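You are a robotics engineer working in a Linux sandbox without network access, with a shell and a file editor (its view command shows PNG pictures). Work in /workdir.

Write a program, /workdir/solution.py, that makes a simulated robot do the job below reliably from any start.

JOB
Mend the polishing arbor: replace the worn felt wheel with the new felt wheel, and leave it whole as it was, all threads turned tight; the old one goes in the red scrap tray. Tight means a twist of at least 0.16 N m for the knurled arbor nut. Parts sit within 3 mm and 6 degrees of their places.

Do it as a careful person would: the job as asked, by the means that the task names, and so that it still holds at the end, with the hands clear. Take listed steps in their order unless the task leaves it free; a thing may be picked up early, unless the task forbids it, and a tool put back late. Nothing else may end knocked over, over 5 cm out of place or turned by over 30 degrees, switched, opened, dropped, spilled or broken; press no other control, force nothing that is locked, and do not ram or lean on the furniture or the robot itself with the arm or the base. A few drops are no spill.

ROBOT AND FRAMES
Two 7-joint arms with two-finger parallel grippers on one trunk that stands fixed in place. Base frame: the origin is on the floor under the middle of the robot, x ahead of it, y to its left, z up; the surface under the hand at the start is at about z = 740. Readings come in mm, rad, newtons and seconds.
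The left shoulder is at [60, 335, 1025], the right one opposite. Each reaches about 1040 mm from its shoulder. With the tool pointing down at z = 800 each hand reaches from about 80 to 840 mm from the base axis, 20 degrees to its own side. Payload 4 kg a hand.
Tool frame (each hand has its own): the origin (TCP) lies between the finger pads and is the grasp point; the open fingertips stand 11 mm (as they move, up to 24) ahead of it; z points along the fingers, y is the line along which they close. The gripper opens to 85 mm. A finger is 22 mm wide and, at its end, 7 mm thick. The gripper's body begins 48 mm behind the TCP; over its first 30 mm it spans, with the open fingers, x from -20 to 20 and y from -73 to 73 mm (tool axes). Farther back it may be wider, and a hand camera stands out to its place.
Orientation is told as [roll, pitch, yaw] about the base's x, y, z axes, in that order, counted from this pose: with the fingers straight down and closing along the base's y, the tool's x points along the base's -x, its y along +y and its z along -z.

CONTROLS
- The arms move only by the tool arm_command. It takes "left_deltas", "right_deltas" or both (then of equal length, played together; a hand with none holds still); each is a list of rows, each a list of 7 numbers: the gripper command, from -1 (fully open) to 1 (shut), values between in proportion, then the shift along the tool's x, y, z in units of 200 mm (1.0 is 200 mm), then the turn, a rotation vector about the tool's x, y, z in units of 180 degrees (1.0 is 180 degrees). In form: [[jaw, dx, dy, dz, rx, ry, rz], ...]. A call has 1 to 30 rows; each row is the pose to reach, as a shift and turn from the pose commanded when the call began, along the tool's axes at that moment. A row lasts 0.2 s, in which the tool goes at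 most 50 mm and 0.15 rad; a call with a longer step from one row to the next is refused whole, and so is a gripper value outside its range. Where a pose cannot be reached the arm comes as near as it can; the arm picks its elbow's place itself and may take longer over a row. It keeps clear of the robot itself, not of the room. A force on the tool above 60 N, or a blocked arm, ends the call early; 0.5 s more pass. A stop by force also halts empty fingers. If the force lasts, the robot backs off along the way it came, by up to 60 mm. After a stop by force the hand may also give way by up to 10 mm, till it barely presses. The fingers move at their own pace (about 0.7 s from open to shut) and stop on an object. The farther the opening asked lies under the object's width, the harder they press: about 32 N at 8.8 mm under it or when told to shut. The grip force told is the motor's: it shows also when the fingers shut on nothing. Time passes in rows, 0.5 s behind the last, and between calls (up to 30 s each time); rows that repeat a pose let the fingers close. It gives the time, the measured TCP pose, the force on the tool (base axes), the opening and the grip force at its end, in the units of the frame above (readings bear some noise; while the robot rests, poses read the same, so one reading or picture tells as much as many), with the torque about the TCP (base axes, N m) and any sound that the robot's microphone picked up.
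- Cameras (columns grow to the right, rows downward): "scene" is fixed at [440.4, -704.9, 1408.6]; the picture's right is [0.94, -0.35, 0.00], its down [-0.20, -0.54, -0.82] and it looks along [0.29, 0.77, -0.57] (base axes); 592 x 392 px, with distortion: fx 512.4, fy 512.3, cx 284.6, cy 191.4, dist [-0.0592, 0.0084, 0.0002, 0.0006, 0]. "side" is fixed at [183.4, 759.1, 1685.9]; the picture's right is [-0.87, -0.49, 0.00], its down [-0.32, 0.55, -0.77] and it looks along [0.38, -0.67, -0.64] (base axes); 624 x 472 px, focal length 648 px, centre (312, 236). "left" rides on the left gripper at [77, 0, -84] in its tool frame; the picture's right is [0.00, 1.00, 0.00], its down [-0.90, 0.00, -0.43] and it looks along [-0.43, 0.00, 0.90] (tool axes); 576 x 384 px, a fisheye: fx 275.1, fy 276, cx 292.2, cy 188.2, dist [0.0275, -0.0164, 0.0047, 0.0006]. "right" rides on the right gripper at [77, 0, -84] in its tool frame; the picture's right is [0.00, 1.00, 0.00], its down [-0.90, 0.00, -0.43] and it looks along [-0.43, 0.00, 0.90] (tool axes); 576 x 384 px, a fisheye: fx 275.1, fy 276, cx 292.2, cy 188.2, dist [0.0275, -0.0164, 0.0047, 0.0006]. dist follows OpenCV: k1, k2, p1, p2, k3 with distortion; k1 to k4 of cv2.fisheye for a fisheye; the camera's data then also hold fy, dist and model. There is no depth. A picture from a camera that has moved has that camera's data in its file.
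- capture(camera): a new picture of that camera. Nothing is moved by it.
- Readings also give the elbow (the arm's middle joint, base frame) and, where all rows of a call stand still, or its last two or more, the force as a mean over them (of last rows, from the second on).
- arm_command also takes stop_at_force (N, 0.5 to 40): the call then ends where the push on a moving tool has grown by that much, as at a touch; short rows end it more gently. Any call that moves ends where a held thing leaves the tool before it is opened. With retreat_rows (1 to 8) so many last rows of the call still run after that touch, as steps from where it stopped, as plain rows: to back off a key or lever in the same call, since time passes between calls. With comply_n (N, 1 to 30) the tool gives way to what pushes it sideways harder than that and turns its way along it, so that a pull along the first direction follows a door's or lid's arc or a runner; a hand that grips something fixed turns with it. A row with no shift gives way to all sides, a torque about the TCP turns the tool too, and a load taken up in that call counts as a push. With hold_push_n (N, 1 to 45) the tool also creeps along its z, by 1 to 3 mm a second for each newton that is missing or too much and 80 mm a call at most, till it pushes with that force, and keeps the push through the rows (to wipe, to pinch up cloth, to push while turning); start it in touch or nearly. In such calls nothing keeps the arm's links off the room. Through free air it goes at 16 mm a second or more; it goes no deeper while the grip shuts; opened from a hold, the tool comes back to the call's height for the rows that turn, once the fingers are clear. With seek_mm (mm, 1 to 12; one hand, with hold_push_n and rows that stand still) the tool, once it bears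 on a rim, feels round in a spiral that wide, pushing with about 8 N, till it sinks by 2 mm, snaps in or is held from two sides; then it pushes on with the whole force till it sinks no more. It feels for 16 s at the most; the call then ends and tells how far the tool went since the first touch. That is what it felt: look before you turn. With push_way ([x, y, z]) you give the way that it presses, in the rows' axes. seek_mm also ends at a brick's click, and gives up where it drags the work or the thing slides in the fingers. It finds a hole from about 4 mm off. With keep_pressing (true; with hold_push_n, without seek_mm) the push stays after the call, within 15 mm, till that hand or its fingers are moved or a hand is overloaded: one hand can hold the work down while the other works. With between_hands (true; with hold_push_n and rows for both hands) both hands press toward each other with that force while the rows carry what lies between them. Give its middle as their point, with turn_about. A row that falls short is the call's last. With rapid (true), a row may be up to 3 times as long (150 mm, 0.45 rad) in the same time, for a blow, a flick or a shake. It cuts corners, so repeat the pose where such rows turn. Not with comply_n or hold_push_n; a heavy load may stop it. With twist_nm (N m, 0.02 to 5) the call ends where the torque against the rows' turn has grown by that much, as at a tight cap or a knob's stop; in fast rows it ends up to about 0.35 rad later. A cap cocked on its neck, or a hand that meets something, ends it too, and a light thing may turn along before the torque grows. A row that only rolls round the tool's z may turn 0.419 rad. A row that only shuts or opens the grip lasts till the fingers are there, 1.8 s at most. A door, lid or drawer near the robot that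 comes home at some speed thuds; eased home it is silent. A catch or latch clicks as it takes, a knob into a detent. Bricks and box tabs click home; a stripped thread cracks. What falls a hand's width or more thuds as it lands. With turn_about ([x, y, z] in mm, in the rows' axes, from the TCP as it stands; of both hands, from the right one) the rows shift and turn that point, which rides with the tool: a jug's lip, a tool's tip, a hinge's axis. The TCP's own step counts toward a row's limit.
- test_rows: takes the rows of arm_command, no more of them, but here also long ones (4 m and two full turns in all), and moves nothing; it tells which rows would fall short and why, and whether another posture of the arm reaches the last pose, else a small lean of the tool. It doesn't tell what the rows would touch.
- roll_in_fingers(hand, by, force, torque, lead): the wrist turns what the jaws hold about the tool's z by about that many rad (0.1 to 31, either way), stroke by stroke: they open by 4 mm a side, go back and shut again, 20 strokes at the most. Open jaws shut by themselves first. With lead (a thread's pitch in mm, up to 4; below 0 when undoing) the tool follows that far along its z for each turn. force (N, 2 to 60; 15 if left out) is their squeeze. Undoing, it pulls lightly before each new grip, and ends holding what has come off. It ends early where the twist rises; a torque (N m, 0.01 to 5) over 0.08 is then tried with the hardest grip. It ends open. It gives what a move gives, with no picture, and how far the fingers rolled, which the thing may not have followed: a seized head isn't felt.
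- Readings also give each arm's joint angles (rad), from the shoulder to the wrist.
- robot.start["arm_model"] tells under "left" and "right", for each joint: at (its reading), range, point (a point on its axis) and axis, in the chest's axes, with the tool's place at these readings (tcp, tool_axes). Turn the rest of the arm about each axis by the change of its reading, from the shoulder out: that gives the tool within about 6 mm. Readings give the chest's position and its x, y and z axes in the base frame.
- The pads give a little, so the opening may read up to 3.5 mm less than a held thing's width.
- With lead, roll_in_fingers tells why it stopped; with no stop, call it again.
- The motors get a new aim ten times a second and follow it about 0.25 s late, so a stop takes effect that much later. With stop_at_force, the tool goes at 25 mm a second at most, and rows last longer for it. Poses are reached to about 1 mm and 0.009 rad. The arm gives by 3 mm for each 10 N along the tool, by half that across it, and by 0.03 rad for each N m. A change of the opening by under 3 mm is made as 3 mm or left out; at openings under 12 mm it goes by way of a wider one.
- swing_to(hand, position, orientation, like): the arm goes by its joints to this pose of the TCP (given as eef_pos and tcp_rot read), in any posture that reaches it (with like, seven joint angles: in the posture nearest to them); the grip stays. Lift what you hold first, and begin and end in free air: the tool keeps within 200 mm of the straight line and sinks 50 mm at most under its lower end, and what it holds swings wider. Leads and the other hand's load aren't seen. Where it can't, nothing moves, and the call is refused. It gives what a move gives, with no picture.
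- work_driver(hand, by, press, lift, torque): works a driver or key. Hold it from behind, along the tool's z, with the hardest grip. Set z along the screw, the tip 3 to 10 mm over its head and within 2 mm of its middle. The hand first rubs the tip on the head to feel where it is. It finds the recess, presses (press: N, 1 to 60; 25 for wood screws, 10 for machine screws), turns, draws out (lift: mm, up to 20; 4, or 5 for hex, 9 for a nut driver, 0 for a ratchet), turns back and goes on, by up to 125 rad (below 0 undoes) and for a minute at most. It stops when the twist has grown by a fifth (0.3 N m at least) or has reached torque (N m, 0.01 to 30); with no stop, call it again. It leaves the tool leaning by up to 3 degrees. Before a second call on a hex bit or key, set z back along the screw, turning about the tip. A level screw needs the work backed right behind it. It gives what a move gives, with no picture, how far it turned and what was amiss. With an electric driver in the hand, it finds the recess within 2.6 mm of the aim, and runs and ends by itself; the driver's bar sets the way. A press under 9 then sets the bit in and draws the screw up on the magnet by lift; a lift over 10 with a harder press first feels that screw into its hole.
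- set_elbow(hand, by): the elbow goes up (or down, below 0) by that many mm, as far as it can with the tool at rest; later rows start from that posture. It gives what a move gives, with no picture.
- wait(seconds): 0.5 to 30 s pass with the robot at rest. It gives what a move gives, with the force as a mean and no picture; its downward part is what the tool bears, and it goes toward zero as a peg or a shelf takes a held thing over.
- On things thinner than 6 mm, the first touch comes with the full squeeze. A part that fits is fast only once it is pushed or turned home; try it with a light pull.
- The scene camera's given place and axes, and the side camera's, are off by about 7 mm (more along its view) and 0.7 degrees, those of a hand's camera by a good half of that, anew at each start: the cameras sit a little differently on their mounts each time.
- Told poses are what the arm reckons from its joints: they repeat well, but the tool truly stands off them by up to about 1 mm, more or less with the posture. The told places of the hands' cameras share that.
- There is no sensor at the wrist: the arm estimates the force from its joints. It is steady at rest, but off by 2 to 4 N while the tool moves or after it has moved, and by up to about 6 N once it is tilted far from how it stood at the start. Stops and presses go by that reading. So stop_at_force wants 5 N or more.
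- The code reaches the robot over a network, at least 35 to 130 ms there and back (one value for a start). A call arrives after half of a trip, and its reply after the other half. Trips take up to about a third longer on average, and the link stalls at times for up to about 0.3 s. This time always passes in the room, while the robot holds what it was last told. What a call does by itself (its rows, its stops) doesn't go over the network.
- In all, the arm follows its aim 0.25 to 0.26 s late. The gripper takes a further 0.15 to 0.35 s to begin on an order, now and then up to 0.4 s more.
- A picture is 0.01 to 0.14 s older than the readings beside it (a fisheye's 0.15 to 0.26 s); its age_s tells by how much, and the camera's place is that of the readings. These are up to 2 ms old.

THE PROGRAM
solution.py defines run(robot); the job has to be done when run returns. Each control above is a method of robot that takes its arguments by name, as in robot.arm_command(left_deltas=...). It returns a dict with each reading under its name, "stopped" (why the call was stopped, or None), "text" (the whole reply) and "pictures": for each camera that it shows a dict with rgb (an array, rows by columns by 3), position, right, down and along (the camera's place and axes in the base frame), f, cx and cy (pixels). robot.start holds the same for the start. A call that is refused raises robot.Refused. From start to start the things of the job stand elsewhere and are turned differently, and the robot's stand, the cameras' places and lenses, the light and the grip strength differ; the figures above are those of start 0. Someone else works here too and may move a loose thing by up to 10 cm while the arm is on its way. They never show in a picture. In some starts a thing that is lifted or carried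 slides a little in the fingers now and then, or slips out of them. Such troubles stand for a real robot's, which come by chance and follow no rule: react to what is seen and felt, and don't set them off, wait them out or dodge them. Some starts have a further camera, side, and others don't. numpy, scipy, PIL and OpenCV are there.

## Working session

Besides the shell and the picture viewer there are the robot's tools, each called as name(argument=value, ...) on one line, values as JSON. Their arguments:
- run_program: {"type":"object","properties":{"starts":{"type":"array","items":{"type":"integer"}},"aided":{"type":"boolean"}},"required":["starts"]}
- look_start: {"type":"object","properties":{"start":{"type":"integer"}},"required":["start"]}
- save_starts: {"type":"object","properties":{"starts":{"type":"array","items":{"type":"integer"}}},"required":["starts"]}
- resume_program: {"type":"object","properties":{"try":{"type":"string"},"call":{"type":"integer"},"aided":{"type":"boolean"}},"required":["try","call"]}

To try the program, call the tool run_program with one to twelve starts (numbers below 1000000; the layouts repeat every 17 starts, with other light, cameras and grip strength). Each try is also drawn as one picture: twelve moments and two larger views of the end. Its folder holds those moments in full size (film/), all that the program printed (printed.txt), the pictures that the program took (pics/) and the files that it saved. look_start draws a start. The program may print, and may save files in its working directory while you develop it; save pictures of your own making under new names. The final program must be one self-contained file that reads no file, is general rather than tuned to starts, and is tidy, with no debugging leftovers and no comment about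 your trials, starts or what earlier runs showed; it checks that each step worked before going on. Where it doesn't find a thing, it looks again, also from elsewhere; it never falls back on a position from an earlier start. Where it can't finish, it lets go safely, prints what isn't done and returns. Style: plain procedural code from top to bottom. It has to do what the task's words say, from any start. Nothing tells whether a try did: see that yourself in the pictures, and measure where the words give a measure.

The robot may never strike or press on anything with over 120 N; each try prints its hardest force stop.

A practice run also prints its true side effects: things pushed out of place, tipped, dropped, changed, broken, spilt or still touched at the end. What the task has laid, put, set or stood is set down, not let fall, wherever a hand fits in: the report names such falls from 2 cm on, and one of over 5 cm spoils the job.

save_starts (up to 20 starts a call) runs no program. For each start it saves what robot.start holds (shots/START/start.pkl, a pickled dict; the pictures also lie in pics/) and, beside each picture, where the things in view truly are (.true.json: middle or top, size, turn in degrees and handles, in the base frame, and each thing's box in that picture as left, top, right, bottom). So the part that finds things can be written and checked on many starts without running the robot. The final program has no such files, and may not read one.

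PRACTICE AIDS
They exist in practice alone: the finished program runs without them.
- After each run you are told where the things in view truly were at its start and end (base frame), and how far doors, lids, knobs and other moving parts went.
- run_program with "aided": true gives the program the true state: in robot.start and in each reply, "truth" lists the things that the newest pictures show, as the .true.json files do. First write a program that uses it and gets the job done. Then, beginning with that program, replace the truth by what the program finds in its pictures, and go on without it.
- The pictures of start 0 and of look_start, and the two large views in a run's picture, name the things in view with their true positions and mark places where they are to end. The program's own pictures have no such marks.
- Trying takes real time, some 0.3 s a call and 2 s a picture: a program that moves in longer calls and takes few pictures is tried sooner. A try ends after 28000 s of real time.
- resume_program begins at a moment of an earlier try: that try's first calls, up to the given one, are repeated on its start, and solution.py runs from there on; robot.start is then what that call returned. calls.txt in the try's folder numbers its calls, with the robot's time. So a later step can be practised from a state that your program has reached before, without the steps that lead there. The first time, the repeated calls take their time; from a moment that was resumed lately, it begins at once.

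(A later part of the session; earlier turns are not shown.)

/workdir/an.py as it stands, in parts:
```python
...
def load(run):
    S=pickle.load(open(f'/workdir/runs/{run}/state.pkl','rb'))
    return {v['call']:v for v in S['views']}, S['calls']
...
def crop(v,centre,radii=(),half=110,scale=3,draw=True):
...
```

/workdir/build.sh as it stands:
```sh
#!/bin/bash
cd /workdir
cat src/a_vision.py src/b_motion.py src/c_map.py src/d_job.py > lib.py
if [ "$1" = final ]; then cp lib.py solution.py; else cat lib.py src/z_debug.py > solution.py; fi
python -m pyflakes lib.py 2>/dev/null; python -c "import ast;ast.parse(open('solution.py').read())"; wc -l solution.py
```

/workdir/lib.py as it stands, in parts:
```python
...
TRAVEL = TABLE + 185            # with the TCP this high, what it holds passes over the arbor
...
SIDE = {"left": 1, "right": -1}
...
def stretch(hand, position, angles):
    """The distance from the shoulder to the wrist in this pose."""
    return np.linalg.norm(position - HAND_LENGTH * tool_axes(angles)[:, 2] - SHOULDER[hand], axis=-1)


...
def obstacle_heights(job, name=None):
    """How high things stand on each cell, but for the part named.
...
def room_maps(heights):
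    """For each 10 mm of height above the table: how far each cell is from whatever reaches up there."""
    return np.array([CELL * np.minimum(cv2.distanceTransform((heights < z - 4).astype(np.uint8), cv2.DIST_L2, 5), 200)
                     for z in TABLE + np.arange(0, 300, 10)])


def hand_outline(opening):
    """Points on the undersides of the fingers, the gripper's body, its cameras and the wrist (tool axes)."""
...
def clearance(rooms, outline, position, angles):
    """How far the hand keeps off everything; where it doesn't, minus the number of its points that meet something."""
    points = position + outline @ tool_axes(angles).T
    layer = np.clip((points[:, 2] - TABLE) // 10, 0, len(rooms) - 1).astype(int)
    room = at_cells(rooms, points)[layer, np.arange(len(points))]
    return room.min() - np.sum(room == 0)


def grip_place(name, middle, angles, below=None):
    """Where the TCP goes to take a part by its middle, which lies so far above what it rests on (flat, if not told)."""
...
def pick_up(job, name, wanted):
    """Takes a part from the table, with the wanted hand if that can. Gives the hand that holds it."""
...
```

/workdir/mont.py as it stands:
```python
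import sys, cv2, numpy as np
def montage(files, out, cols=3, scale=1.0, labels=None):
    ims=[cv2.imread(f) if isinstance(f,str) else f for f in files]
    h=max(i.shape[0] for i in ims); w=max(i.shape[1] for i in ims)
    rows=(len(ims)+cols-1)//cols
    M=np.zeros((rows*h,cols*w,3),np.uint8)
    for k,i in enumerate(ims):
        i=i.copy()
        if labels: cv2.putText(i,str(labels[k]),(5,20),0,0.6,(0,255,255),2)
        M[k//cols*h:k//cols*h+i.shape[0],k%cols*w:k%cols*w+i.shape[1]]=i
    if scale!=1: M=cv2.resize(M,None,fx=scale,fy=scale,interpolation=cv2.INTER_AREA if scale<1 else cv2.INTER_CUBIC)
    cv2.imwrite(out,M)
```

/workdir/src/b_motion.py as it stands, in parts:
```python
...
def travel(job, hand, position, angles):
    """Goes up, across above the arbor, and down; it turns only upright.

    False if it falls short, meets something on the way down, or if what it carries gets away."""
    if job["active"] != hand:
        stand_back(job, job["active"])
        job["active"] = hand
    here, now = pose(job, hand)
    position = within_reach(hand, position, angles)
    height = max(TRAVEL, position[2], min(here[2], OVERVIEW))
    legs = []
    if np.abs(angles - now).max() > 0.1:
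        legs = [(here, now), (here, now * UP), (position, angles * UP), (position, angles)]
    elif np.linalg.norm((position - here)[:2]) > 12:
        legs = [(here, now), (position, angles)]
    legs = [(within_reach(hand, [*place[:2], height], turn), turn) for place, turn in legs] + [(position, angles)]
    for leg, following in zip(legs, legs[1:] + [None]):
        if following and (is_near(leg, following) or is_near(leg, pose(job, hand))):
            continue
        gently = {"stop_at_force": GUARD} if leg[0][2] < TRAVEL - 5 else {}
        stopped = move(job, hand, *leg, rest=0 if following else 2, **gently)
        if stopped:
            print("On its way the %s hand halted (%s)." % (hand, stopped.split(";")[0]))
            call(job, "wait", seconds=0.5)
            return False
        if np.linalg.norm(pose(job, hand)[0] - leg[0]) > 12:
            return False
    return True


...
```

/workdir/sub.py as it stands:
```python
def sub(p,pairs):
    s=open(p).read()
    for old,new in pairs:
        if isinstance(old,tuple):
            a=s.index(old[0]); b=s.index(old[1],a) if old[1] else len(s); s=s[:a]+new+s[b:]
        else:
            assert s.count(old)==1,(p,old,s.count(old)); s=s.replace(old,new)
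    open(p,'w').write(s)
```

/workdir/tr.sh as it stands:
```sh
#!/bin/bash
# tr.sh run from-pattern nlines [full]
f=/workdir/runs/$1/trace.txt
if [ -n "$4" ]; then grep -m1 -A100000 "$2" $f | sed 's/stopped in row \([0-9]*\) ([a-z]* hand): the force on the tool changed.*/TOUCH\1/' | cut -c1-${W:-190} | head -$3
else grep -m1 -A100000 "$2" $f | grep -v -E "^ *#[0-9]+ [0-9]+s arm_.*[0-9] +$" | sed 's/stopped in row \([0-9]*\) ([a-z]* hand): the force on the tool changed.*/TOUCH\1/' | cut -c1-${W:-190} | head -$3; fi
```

run_program(starts=[10,13,16,14], aided=true)

```text
start 10: the program ran to its end; ended at 2002 s after 891 calls; force stops 0; side effects: none; picture: runs/020_start10/film.png
truly, at the start (base frame, mm): sisal wheel middle [700.0, -100.0, 806.0], turned -90.0 degrees; new felt wheel middle [642.0, -220.0, 747.0], turned -133.0 degrees; cotton wheel middle [700.0, -100.0, 854.0], turned -90.0 degrees; arbor flange middle [700.0, -100.0, 865.0], turned -90.0 degrees; knurled arbor nut middle [700.0, -100.0, 879.0], turned -90.0 degrees; worn felt wheel middle [700.0, -100.0, 830.0], turned -90.0 degrees; red scrap tray top [740.0, 150.0, 744.0], turned -90.0 degrees; steel test ball middle [580.0, 291.0, 752.0], turned -63.0 degrees; odds tin middle [580.0, 291.0, 749.0], turned -63.0 degrees
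truly, at the end (base frame, mm): arbor flange middle [700.0, -100.0, 794.0], turned -90.0 degrees; sisal wheel middle [700.0, -100.0, 806.0], turned -90.0 degrees; arbor spacer middle [700.0, -100.0, 818.0], turned -90.0 degrees; new felt wheel middle [700.0, -100.0, 830.0], turned -67.0 degrees; arbor spacer middle [705.0, -157.0, 765.0], turned -124.0 degrees; cotton wheel middle [726.0, -282.0, 747.0], turned -90.0 degrees; arbor flange middle [598.0, 6.0, 744.0], turned -90.0 degrees; knurled arbor nut middle [582.0, -89.0, 748.0], turned -12.0 degrees; worn felt wheel middle [738.0, 154.0, 751.0], turned -64.0 degrees; red scrap tray top [739.0, 155.0, 744.0], turned -91.0 degrees; steel test ball middle [580.0, 291.0, 752.0], turned -63.0 degrees; odds tin middle [580.0, 291.0, 749.0], turned -63.0 degrees
On its way the left hand halted (the held thing left the tool).
The worn wheel has slipped from the fingers.
The worn wheel has to be laid straight first.
The fingers did not get hold of the worn wheel.
The worn wheel has to be laid straight first.
On its way the left hand halted (the held thing left the tool).
The worn wheel has slipped from the fingers.
Looking for the new wheel again.
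The new wheel has to be laid straight first.
On its way the right hand halted (the held thing left the tool).
The new wheel has slipped from the fingers.
The new wheel has to be laid straight first.
On its way the right hand halted (the held thing left the tool).
The spacer has slipped from the fingers.
The spacer has to be laid straight first.
The fingers met something on their way round the spacer.
The spacer has to be laid straight first.
The fingers met something on their way round the spacer.
The spacer has to be laid straight first.
The fingers met something on their way round the spacer.
The spacer has to be laid straight first.
The fingers met something on their way round the spacer.
The spacer has to be laid straight first.
The fingers met something on their way round the spacer.
The spacer has to be laid straight first.
The fingers met something on their way round the spacer.
The spacer has to be laid straight first.
The fingers met something on their way round the spacer.
The spacer has to be laid straight first.
The fingers met something on their way round the spacer.
The spacer has to be laid straight first.
The fingers met something on their way round the spacer.
The spacer has to be laid straight first.
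The fingers met something on their way round the spacer.
The spacer has to be laid straight first.
The fingers met something on their way round the spacer.
Stopped: the spacer does not go on the arbor. Not done: fit the spacer; fit the cotton wheel; fit the flange; fit the nut; tighten the nut.

start 13: the program ran to its end; ended at 610 s after 207 calls; force stops 0; side effects: wj spacer1 on the floor; picture: runs/020_start13/film.png
truly, at the start (base frame, mm): sisal wheel middle [650.0, 0.0, 806.0], turned -90.0 degrees; new felt wheel middle [511.0, -136.0, 747.0], turned -137.0 degrees; cotton wheel middle [650.0, 0.0, 854.0], turned -90.0 degrees; arbor flange middle [650.0, 0.0, 865.0], turned -90.0 degrees; knurled arbor nut middle [650.0, 0.0, 879.0], turned -90.0 degrees; worn felt wheel middle [650.0, 0.0, 830.0], turned -90.0 degrees; red scrap tray top [690.0, 250.0, 744.0], turned -90.0 degrees
truly, at the end (base frame, mm): sisal wheel middle [650.0, 0.0, 806.0], turned -90.0 degrees; new felt wheel middle [511.0, -136.0, 747.0], turned -137.0 degrees; cotton wheel middle [534.0, 7.0, 747.0], turned -91.0 degrees; arbor flange middle [441.0, 29.0, 744.0], turned -64.0 degrees; knurled arbor nut middle [880.0, -157.0, 748.0], turned -150.0 degrees; worn felt wheel middle [650.0, 0.0, 830.0], turned -90.0 degrees; red scrap tray top [690.0, 250.0, 744.0], turned -90.0 degrees
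On its way the right hand halted (the held thing left the tool).
The nut has slipped from the fingers.
On its way the right hand halted (the held thing left the tool).
The flange has slipped from the fingers.
On its way the right hand halted (the held thing left the tool).
The spacer has slipped from the fingers.
Stopped: the spacer is nowhere to be seen. Not done: take the worn wheel off; put the worn wheel in the tray; fit the new wheel; fit the spacer; fit the cotton wheel; fit the flange; fit the nut; tighten the nut.

start 16: the program ran to its end; ended at 1486 s after 618 calls; force stops 0; side effects: none; picture: runs/020_start16/film.png
truly, at the start (base frame, mm): sisal wheel middle [550.0, -100.0, 806.0], turned -90.0 degrees; new felt wheel middle [462.0, -287.0, 747.0], turned 137.0 degrees; cotton wheel middle [550.0, -100.0, 854.0], turned -90.0 degrees; arbor flange middle [550.0, -100.0, 865.0], turned -90.0 degrees; knurled arbor nut middle [550.0, -100.0, 879.0], turned -90.0 degrees; worn felt wheel middle [550.0, -100.0, 830.0], turned -90.0 degrees; red scrap tray top [590.0, 150.0, 744.0], turned -90.0 degrees; steel test ball middle [542.0, 269.0, 752.0], turned -81.0 degrees; scrap tray middle [590.0, 150.0, 755.0], turned -90.0 degrees; odds tin middle [542.0, 269.0, 749.0], turned -81.0 degrees; leaflet middle [773.0, -202.0, 873.0], turned -91.0 degrees
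truly, at the end (base frame, mm): arbor flange middle [550.0, -100.0, 794.0], turned -90.0 degrees; sisal wheel middle [550.0, -100.0, 806.0], turned -90.0 degrees; arbor spacer middle [550.0, -100.0, 818.0], turned -90.0 degrees; new felt wheel middle [550.0, -100.0, 830.0], turned -83.0 degrees; arbor spacer middle [550.0, -100.0, 842.0], turned -98.0 degrees; cotton wheel middle [550.0, -100.0, 854.0], turned -95.0 degrees; arbor flange middle [550.0, -100.0, 865.0], turned 84.0 degrees; knurled arbor nut middle [550.0, -100.0, 879.0], turned -13.0 degrees; worn felt wheel middle [587.0, 150.0, 751.0], turned -125.0 degrees; red scrap tray top [590.0, 150.0, 744.0], turned -90.0 degrees; steel test ball middle [542.0, 269.0, 752.0], turned -81.0 degrees; odds tin middle [542.0, 269.0, 749.0], turned -81.0 degrees; scrap tray middle [590.0, 150.0, 755.0], turned -90.0 degrees
On its way the right hand halted (the held thing left the tool).
The flange has slipped from the fingers.
On its way the right hand halted (the held thing left the tool).
The worn wheel has slipped from the fingers.
On its way the left hand halted (the held thing left the tool).
The worn wheel has slipped from the fingers.
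Looking for the worn wheel again.
The worn wheel has to be laid straight first.
On its way the left hand halted (the held thing left the tool).
The worn wheel has slipped from the fingers.
The worn wheel has to be laid straight first.
On its way the left hand halted (the held thing left the tool).
The worn wheel has slipped from the fingers.
On its way the right hand halted (the held thing left the tool).
The new wheel has slipped from the fingers.
The new wheel has to be laid straight first.
On its way the right hand halted (the held thing left the tool).
The new wheel has slipped from the fingers.
The new wheel has to be laid straight first.
On its way the right hand halted (stopped in row 6 (right hand): the held thing left the tool).
The new wheel has slipped from the fingers.
The arbor is mended and the worn wheel is in the scrap tray.

start 14: the program ran to its end; ended at 1864 s after 794 calls; force stops 0; side effects: none; picture: runs/020_start14/film.png
truly, at the start (base frame, mm): sisal wheel middle [600.0, -50.0, 806.0], turned -90.0 degrees; new felt wheel middle [615.0, -284.0, 747.0], turned -68.0 degrees; cotton wheel middle [600.0, -50.0, 854.0], turned -90.0 degrees; arbor flange middle [600.0, -50.0, 865.0], turned -90.0 degrees; knurled arbor nut middle [600.0, -50.0, 879.0], turned -90.0 degrees; worn felt wheel middle [600.0, -50.0, 830.0], turned -90.0 degrees; red scrap tray top [640.0, 200.0, 744.0], turned -90.0 degrees; scrap tray middle [640.0, 200.0, 755.0], turned -90.0 degrees
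truly, at the end (base frame, mm): arbor flange middle [600.0, -50.0, 794.0], turned -90.0 degrees; sisal wheel middle [600.0, -50.0, 806.0], turned -90.0 degrees; new felt wheel middle [600.0, -50.0, 830.0], turned -69.0 degrees; arbor spacer middle [600.0, -50.0, 842.0], turned -50.0 degrees; cotton wheel middle [600.0, -50.0, 854.0], turned 45.0 degrees; arbor flange middle [600.0, -50.0, 865.0], turned -90.0 degrees; knurled arbor nut middle [600.0, -50.0, 879.0], turned -12.0 degrees; worn felt wheel middle [641.0, 200.0, 751.0], turned 105.0 degrees; red scrap tray top [640.0, 200.0, 744.0], turned -90.0 degrees; steel test ball middle [680.0, 341.0, 752.0], turned -83.0 degrees; odds tin middle [680.0, 341.0, 749.0], turned -83.0 degrees; scrap tray middle [640.0, 200.0, 755.0], turned -90.0 degrees
On its way the right hand halted (the held thing left the tool).
The cotton wheel has slipped from the fingers.
On its way the right hand halted (the held thing left the tool).
The spacer has slipped from the fingers.
On its way the right hand halted (the held thing left the tool).
The worn wheel has slipped from the fingers.
Looking for the worn wheel again.
The worn wheel has to be laid straight first.
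Looking for the worn wheel again.
The worn wheel has to be laid straight first.
Looking for the worn wheel again.
Looking for the worn wheel again.
The worn wheel has to be laid straight first.
Looking for the worn wheel again.
The worn wheel has to be laid straight first.
The fingers met something on their way round the spacer.
Looking for the spacer again.
The spacer has to be laid straight first.
The fingers did not get hold of the spacer.
The fingers met something on their way round the spacer.
Looking for the spacer again.
The spacer has to be laid straight first.
The fingers did not get hold of the spacer.
The fingers met something on their way round the spacer.
Looking for the spacer again.
The spacer has to be laid straight first.
On its way the left hand halted (the held thing left the tool).
The spacer has slipped from the fingers.
On its way the right hand halted (the held thing left the tool).
The cotton wheel has slipped from the fingers.
The cotton wheel has to be laid straight first.
On its way the right hand halted (the held thing left the tool).
The cotton wheel has slipped from the fingers.
The cotton wheel has to be laid straight first.
On its way the right hand halted (the held thing left the tool).
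The cotton wheel has slipped from the fingers.
The arbor is mended and the worn wheel is in the scrap tray.
```

```bash
cd /workdir; ./build.sh final; python drops.py 020 900
```

```text
1307 solution.py
020_start10 [700, -100] |worn @-197,58,747/t0 p DROP:worn#179 p @-166,71,769/t78 L(0.29 -166,72,765/t78) LAY#202 L(0.48 -27,246,763/t53) grip=F p L(0.28 -167,72,765/t77) LAY#258 L(0.42 -166,72,766/t80) DROP:worn#288 set_down=F p @-212,204,747/t0 @38,254,751/t0 |new  p LAY#325 L(0.86 -58,-120,746/t0) p @-70,-134,747/t0 DROP:new#369 p @-35,-78,754/t165 LAY#379 L(0.89 -34,-77,753/t14) p @-72,-135,747/t180 |spac @-149,-70,745/t0 DROP:spacer#453 p @5,-57,765/t90 L(0.65 4,-56,764/t85) LAY#480 L(0.64 4,-56,764/t88) grip=F p L(0.65 4,-56,764/t85) LAY#518 L(0.66 5,-56,764/t89) grip=F p L(0.66 4,-56,764/t85) LAY#558 L(0.66 5,-56,764/t88) grip=F p L(0.65 4,-56,764/t84) LAY#596 L(0.67 5,-56,765/t88) grip=F p L(0.67 4,-56,764/t85) LAY#636 L(0.67 4,-56,765/t88) grip=F p L(0.67 4,-56,764/t85) LAY#674 L(0.64 5,-56,764/t90) grip=F p L(0.67 4,-56,763/t85) LAY#714 L(0.67 4,-56,765/t88) grip=F p L(0.66 4,-56,764/t85) LAY#752 L(0.6 On its way the left hand halted (the held thing left the too
020_start13 [650, 0] DROP:nut#88 set_down=F L(0.37 219,-157,753/t50) DROP:flange#129 set_down=F DROP:spacer#167 set_down=F On its way the right hand halted (the held thing left the to
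020_start14 [600, -50] DROP:cotton#113 set_down=F DROP:spacer#135 set_down=F DROP:worn#155 set_down=F |worn p p p LAY#220 L(0.37 -175,88,744/t0) p p LAY#255 L(0.37 -195,102,744/t0) p p p LAY#294 L(0.38 -144,177,744/t0) p p LAY#326 L(0.38 -147,185,744/t0) p |new  |spac grip=F p LAY#422 L(0.79 -9,82,745/t0) SLIP#445 grip=F p grip=F p LAY#465 L(0.81 -10,82,745/t8) grip=F p grip=F p LAY#507 L(0.80 -10,82,745/t8) DROP:spacer#542 set_down=F p |cott DROP:cotton#586 p @-58,57,754/t165 LAY#595 L(0.93 -57,57,753/t14) p @-99,136,747/t180 DROP:cotton#642 p @-59,12,754/t166 LAY#656 L(0.76 -58,12,752/t14) DROP:cotton#683 set_down=F p @-124,79,747/t0 @-125,79,747/t0 |flan @-114,-71,745/t0 |nut @-116,24,749/t0 On its way the right hand halted (the held thing left the to
020_start16 [550, -100] DROP:flange#98 set_down=F DROP:worn#143 set_down=F |worn p @-74,35,747/t180 DROP:worn#196 set_down=F @-136,37,755/t19 p p LAY#210 L(0.60 -136,37,753/t19) DROP:worn#236 set_down=F p @-167,76,769/t77 L(0.41 -167,77,766/t76) LAY#260 L(0.52 -167,76,767/t80) roll p @-209,138,747/t0 SLIP#319 DROP:worn#323 p @-152,153,747/t0 @37,250,751/t0 |new  DROP:new#362 p @-19,73,755/t163 LAY#372 L(0.90 -18,72,753/t18) DROP:new#399 set_down=F p @-117,140,756/t160 L(0.59 -117,140,754/t16) LAY#424 L(0.64 -116,140,755/t19) SLIP#446 set_down=F p @-155,113,747/t180 |spac |cott @-79,121,747/t0 |flan @1,-105,745/t180 |nut @-128,-6,749/t0 On its way the right hand halted (the held thing left the to
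```

```bash
cd /workdir; W=150 ./tr.sh 020_start14 "^scrap" 46 | grep -v "spot_part(worn wheel.*30, " ; echo ....; grep -n -m1 "fit(spacer" runs/020_start14/trace.txt; W=170 ./tr.sh 020_start14 "^fit(spacer" 22 1; echo ...; grep "plan_grip" runs/020_start10/trace.txt | tail -11 | sed 's/.*-> //' | tr '\n' ' '
```

```text
scrap(left)
  pick_up(worn wheel, left)
    find_part(left, worn wheel)
      #168 capture left 
      spot_loose(worn wheel) -> [477.87, 28.82, 747.0]
    -> True
    plan_grip(worn wheel, left) -> (left,[0.0, 0.25, 2.7])
    calibrate(left, worn wheel, [477.87, 28.82, 754.0], 925.00)
      #172 capture left 
      #174 capture left 
      #176 capture left 
      #178 capture left 
      #180 capture left 
      #182 capture left 
      #184 capture left 
      #186 capture left 
      #188 capture left 
      #190 capture left 
    -> [474.19, 27.68, 754.0]
  pick_up(worn wheel, left)
    find_part(left, worn wheel)
      #192 capture left 
      spot_loose(worn wheel) -> [474.22, 27.68, 747.0]
    -> True
    plan_grip(worn wheel, left) -> (left,[0.0, 0.15, 2.55])
    #195 556s arm_ l [472.3, 29.4, 808.0] [-0.002, 0.152, 2.555] F[1.2, -0.7, 3.2] Tz0.31 o74.4 g0.1 {'stop_at_force': '14.00'}  
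    #196 capture left 
    spot_part(worn wheel, [474.22, 27.68, 747.0], 10, 754.00) -> [474.54, 28.23, 754.0]
    grip(left, worn wheel, [474.54, 28.23, 747.0], [0.0, 0.15, 2.55])
      #197 559s arm_ l [473.1, 28.3, 780.7] [0.002, 0.141, 2.548] F[3.5, -1.4, 3.2] Tz0.35 o74.4 g0.0 {'stop_at_force': '14.00'}  
      #198 560s arm_ l [472.4, 29.3, 780.8] [-0.002, 0.15, 2.546] F[3.1, -0.8, 2.5] Tz0.18 o74.4 g0.0 {'stop_at_force': '14.00'}  
      #199 562s arm_ l [473.1, 29.5, 762.9] [-0.002, 0.15, 2.557] F[2.1, -1.3, 1.7] Tz0.25 o74.4 g0.1 {'stop_at_force': '8'}  
    -> True
    measure_load(left)
      #201 capture left 
      spot_part(worn wheel, [474.54, 28.23, 754.0], 8, 754.00) -> None
....
809:fit(spacer)
fit(spacer)
  pick_up(spacer, right)
    find_part(right, spacer)
      #411 988s arm_ r [585.2, 35.2, 923.8] [-0.005, 0.005, -0.002] F[-0.3, 0.0, -0.2] Tz0.12 o84.8 g0.0   
      #412 capture right 
      spot_loose(spacer) -> [590.62, 32.45, 745.0]
    -> True
    plan_grip(spacer, right) -> (right,[0.0, 0.0, -0.75])
    #413 991s arm_ r [590.2, 32.2, 925.4] [0.005, 0.0, -0.754] F[-1.0, 0.5, -1.2] Tz-0.11 o48.0 g0.0   
    #414 996s arm_ r [590.7, 32.2, 810.3] [-0.002, -0.004, -0.747] F[-3.1, 0.7, -1.5] Tz0.05 o48.0 g0.1 {'stop_at_force': '14.00'}  
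    #415 capture right 
    spot_part(spacer, [590.62, 32.45, 745.0], 10, 750.00) -> [590.72, 31.72, 750.0]
    grip(right, spacer, [590.72, 31.72, 745.0], [0.0, 0.0, -0.75])
      #416 999s arm_ r [590.5, 31.6, 779.3] [-0.002, -0.004, -0.747] F[-0.7, -0.3, -0.7] Tz0.13 o48.0 g0.1 {'stop_at_force': '14.00'}  
      #417 1000s arm_ r [591.8, 32.1, 771.6] [0.0, 0.004, -0.754] F[-0.7, 0.0, -0.1] Tz0.0 o48.0 g0.3 {'stop_at_force': '8'} STOP TOUCH5
      #418 1001s arm_ r [591.9, 32.2, 772.3] [0.002, 0.005, -0.754] F[-0.8, 0.5, -1.7] Tz0.0 o48.0 g0.1   
      #419 1003s arm_ r [591.6, 33.1, 925.6] [0.002, 0.005, -0.754] F[-1.3, 1.3, -2.9] Tz0.03 o48.0 g0.1   
    -> False
    #420 1004s arm_ r [591.7, 32.9, 925.2] [0.002, 0.005, -0.754] F[-1.3, 1.5, -3.1] Tz0.02 o48.0 g0.1   
  pick_up(spacer, right)
    find_part(right, spacer)
      #421 1006s arm_ r [590.6, 32.2, 924.6] [0.0, -0.002, -0.001] F[-0.7, -0.7, -0.6] Tz0.0 o84.8 g0.0   
...
(right,[0.0, 0.15, -0.9]) (right,[0.0, -0.15, -4.05]) (right,[0.0, 0.15, -0.9]) (right,[0.0, -0.15, -4.05]) (right,[0.0, 0.15, -0.9]) (right,[0.0, -0.15, -4.05]) (right,[0.0, 0.15, -0.9]) (right,[0.0, -0.15, -4.05]) (right,[0.0, 0.15, -0.9]) (right,[0.0, -0.15, -4.05]) (right,[0.0, 0.15, -0.9]) 
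```

```bash
cd /workdir; W=150 ./tr.sh 020_start14 "#201 capture" 34 | grep -v "capture left $"; grep "spot_part(worn wheel.*30, " runs/020_start14/trace.txt | sed 's/.*-> //' | tr '\n' ' '; cat > m4.py <<'E'
from an import *
S=pickle.load(open('runs/020_start14/state.pkl','rb')); V={v['call']:v for v in S['views']}
k=[k for k in S['snaps'] if k.startswith('pick_up(spacer')][0]; job=pickle.loads(S['snaps'][k][1]); print(k, job['places'], job['mount'], job['arbor'])
job['places']['spacer']=np.array([590.6,32.4,745.]); name='spacer'; middle=job['places'][name]
h=obstacle_heights(job,name); h[h<=745]=0; rooms=room_maps(h)
for hand,side in SIDE.items():
  for yaw in (0.75,1.5,1.65,4.65):
    a=np.array([0,0,side*yaw]); p=grip_place(name,middle,a)
    print(hand,yaw,[round(float(clearance(rooms,hand_outline(30+g),p,a)),1) for g in (0,18)],round(stretch(hand,np.array([*p[:2],TRAVEL]),a)))
im=np.clip((h-735)*3,0,255).astype(np.uint8)[150:300,250:400]
ims=[cv2.cvtColor(cv2.resize(im,(450,450),interpolation=0),cv2.COLOR_GRAY2BGR),crop(V[415],[590.7,31.7,750],(15,),half=75),crop(V[201],[474.5,28.2,754],(28,6),half=75)]
cv2.imwrite('v/m4.png',np.hstack(ims))
E
python m4.py
```

```text
      spot_part(worn wheel, [474.54, 28.23, 754.0], 8, 754.00) -> None
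    -> (None,None)
  -> left
  put_in_tray(left)
  park(left, worn wheel, left)
    set_down(left, worn wheel, left, 7.00)
      plan_parking(left, worn wheel, left) -> [422.0, 38.0, 740.0]
      plan_parking(left, worn wheel, left) -> [422.0, 38.0, 740.0]
      #206 575s arm_ l [421.0, 39.5, 785.5] [0.003, 0.154, 2.557] F[1.8, -1.6, 2.5] Tz0.22 o57.3 g31.5 {'stop_at_force': '14.00'}  
      lower(left, [420.86, 39.67, 763.1], [0.0, 0.15, 2.56])
        #207 578s arm_ l [422.2, 39.3, 761.7] [0.007, 0.158, 2.557] F[1.6, -0.3, 1.6] Tz0.14 o57.3 g31.3 {'stop_at_force': '6'} STOP TOUCH10
      -> -1.40
    -> True
    let_go(left, worn wheel)
  -> True
  find_scrap_tray(<generator object views_round at 0x7f37c0477480>)
    find_tray() -> ([636.0, 200.0, 744.0],-1.57)
  -> True
  pick_up(worn wheel, left)
    find_part(left, worn wheel)
      spot_loose(worn wheel) -> [423.24, 38.79, 747.0]
    -> True
    plan_grip(worn wheel, left) -> (left,[0.0, 0.0, 0.0])
    #216 599s arm_ l [423.4, 38.5, 806.2] [0.0, -0.005, -0.002] F[2.5, -0.2, 1.6] Tz0.18 o74.4 g0.0 {'stop_at_force': '14.00'}  
    spot_part(worn wheel, [423.24, 38.79, 747.0], 10, 754.00) -> None
  pick_up(worn wheel, left)
    find_part(left, worn wheel)
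      spot_loose(worn wheel) -> [423.22, 38.88, 747.0]
[477.43, 28.85, 754.0] [477.99, 29.37, 754.0] [477.98, 29.09, 754.0] [474.69, 31.15, 754.0] [472.59, 31.4, 754.0] [471.08, 28.71, 754.0] [470.47, 26.52, 754.0] [470.75, 25.84, 754.0] [473.08, 30.6, 754.0] [477.85, 29.07, 754.0] pick_up(spacer, right) #410 {'new wheel': array([ 614.99, -284.43,  747.  ]), 'nut': array([483.08, -21.6 , 748.5 ]), 'flange': array([ 483.3 , -113.35,  744.5 ]), 'cotton wheel': array([518.63,  39.18, 747.  ]), 'spacer': array([584.28,  35.23, 745.  ]), 'worn wheel': array([635., 200., 751.])} {'left': array([-0.84, -3.41,  1.87,  0.  , -0.  , -0.  ]), 'right': array([-0.96, -0.29, -2.33, -0.  ,  0.  ,  0.  ])} [600.1  -50.25]
left 0.75 [-6.0, -9.0] 646
left 1.5 [-59.0, -61.0] 646
left 1.65 [-72.0, -70.0] 646
left 4.65 [-16.0, -19.0] 646
right 0.75 [-3.0, -7.0] 679
right 1.5 [-18.0, -16.0] 679
right 1.65 [-17.0, -19.0] 679
right 4.65 [-70.0, -68.0] 679
```

View /workdir/v/m4.png

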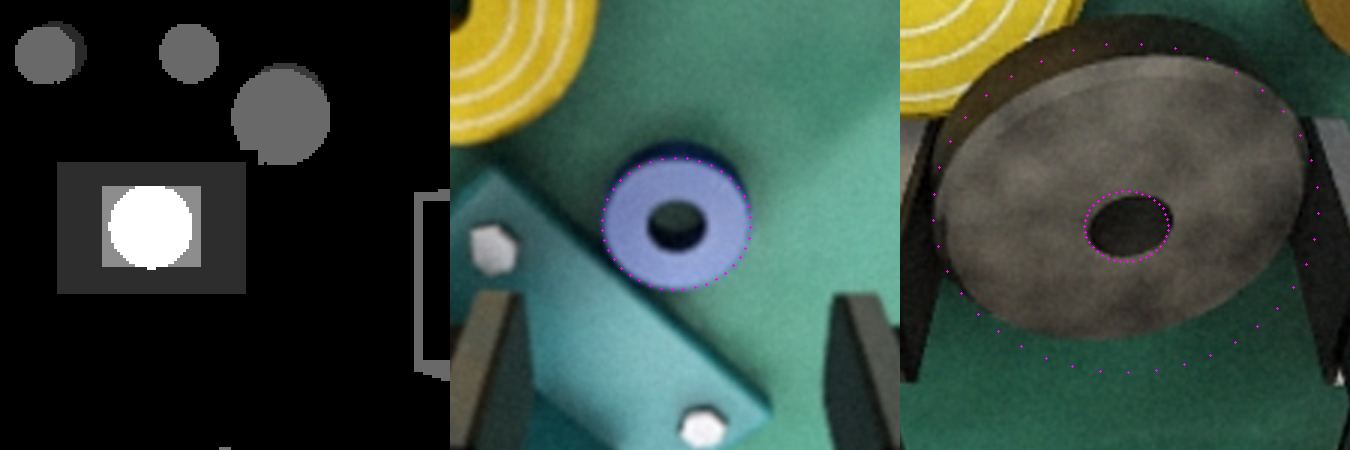

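```bash
cd /workdir; python - <<'E'
from sub import sub
sub('src/b_motion.py',[
('''print("On its way the %s hand halted (%s)." % (hand, stopped.split(";")[0]))''','''print("The %s hand halted on its way: %s." % (hand, stopped.split(";")[0].split(": ")[-1]))'''),
])
E
./build.sh final; awk 'length>120' solution.py; grep -c "_drops\|_Robot\|truth" solution.py; tail -14 solution.py; md5sum solution.py; ls runs | sed 's/.*start//' | sort -n | uniq | tr '\n' ' '
```

```text
1307 solution.py
0
            "to do": ["take the worn wheel off", "put the worn wheel in the tray", "fit the new wheel",
                      "fit the spacer", "fit the cotton wheel", "fit the flange", "fit the nut", "tighten the nut"]}


def run(robot):
    job = new_job(robot)
    try:
        mend(job)
        print("The arbor is mended and the worn wheel is in the scrap tray.")
    except (Stuck, robot.Refused) as trouble:
        print("Stopped: %s. Not done: %s." % (trouble, "; ".join(job["to do"])))
        if job["load"] is not None:
            give_up(job)
    stand_back(job, job["active"])
5e2ddb22c975f0ca8bda93e19ec4c39d  solution.py
0 1 2 3 4 5 6 7 8 9 10 11 12 13 14 15 16 17 18 19 20 21 22 23 24 25 26 27 28 29 30 32 33 34 35 36 37 38 39 40 41 42 43 44 
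```

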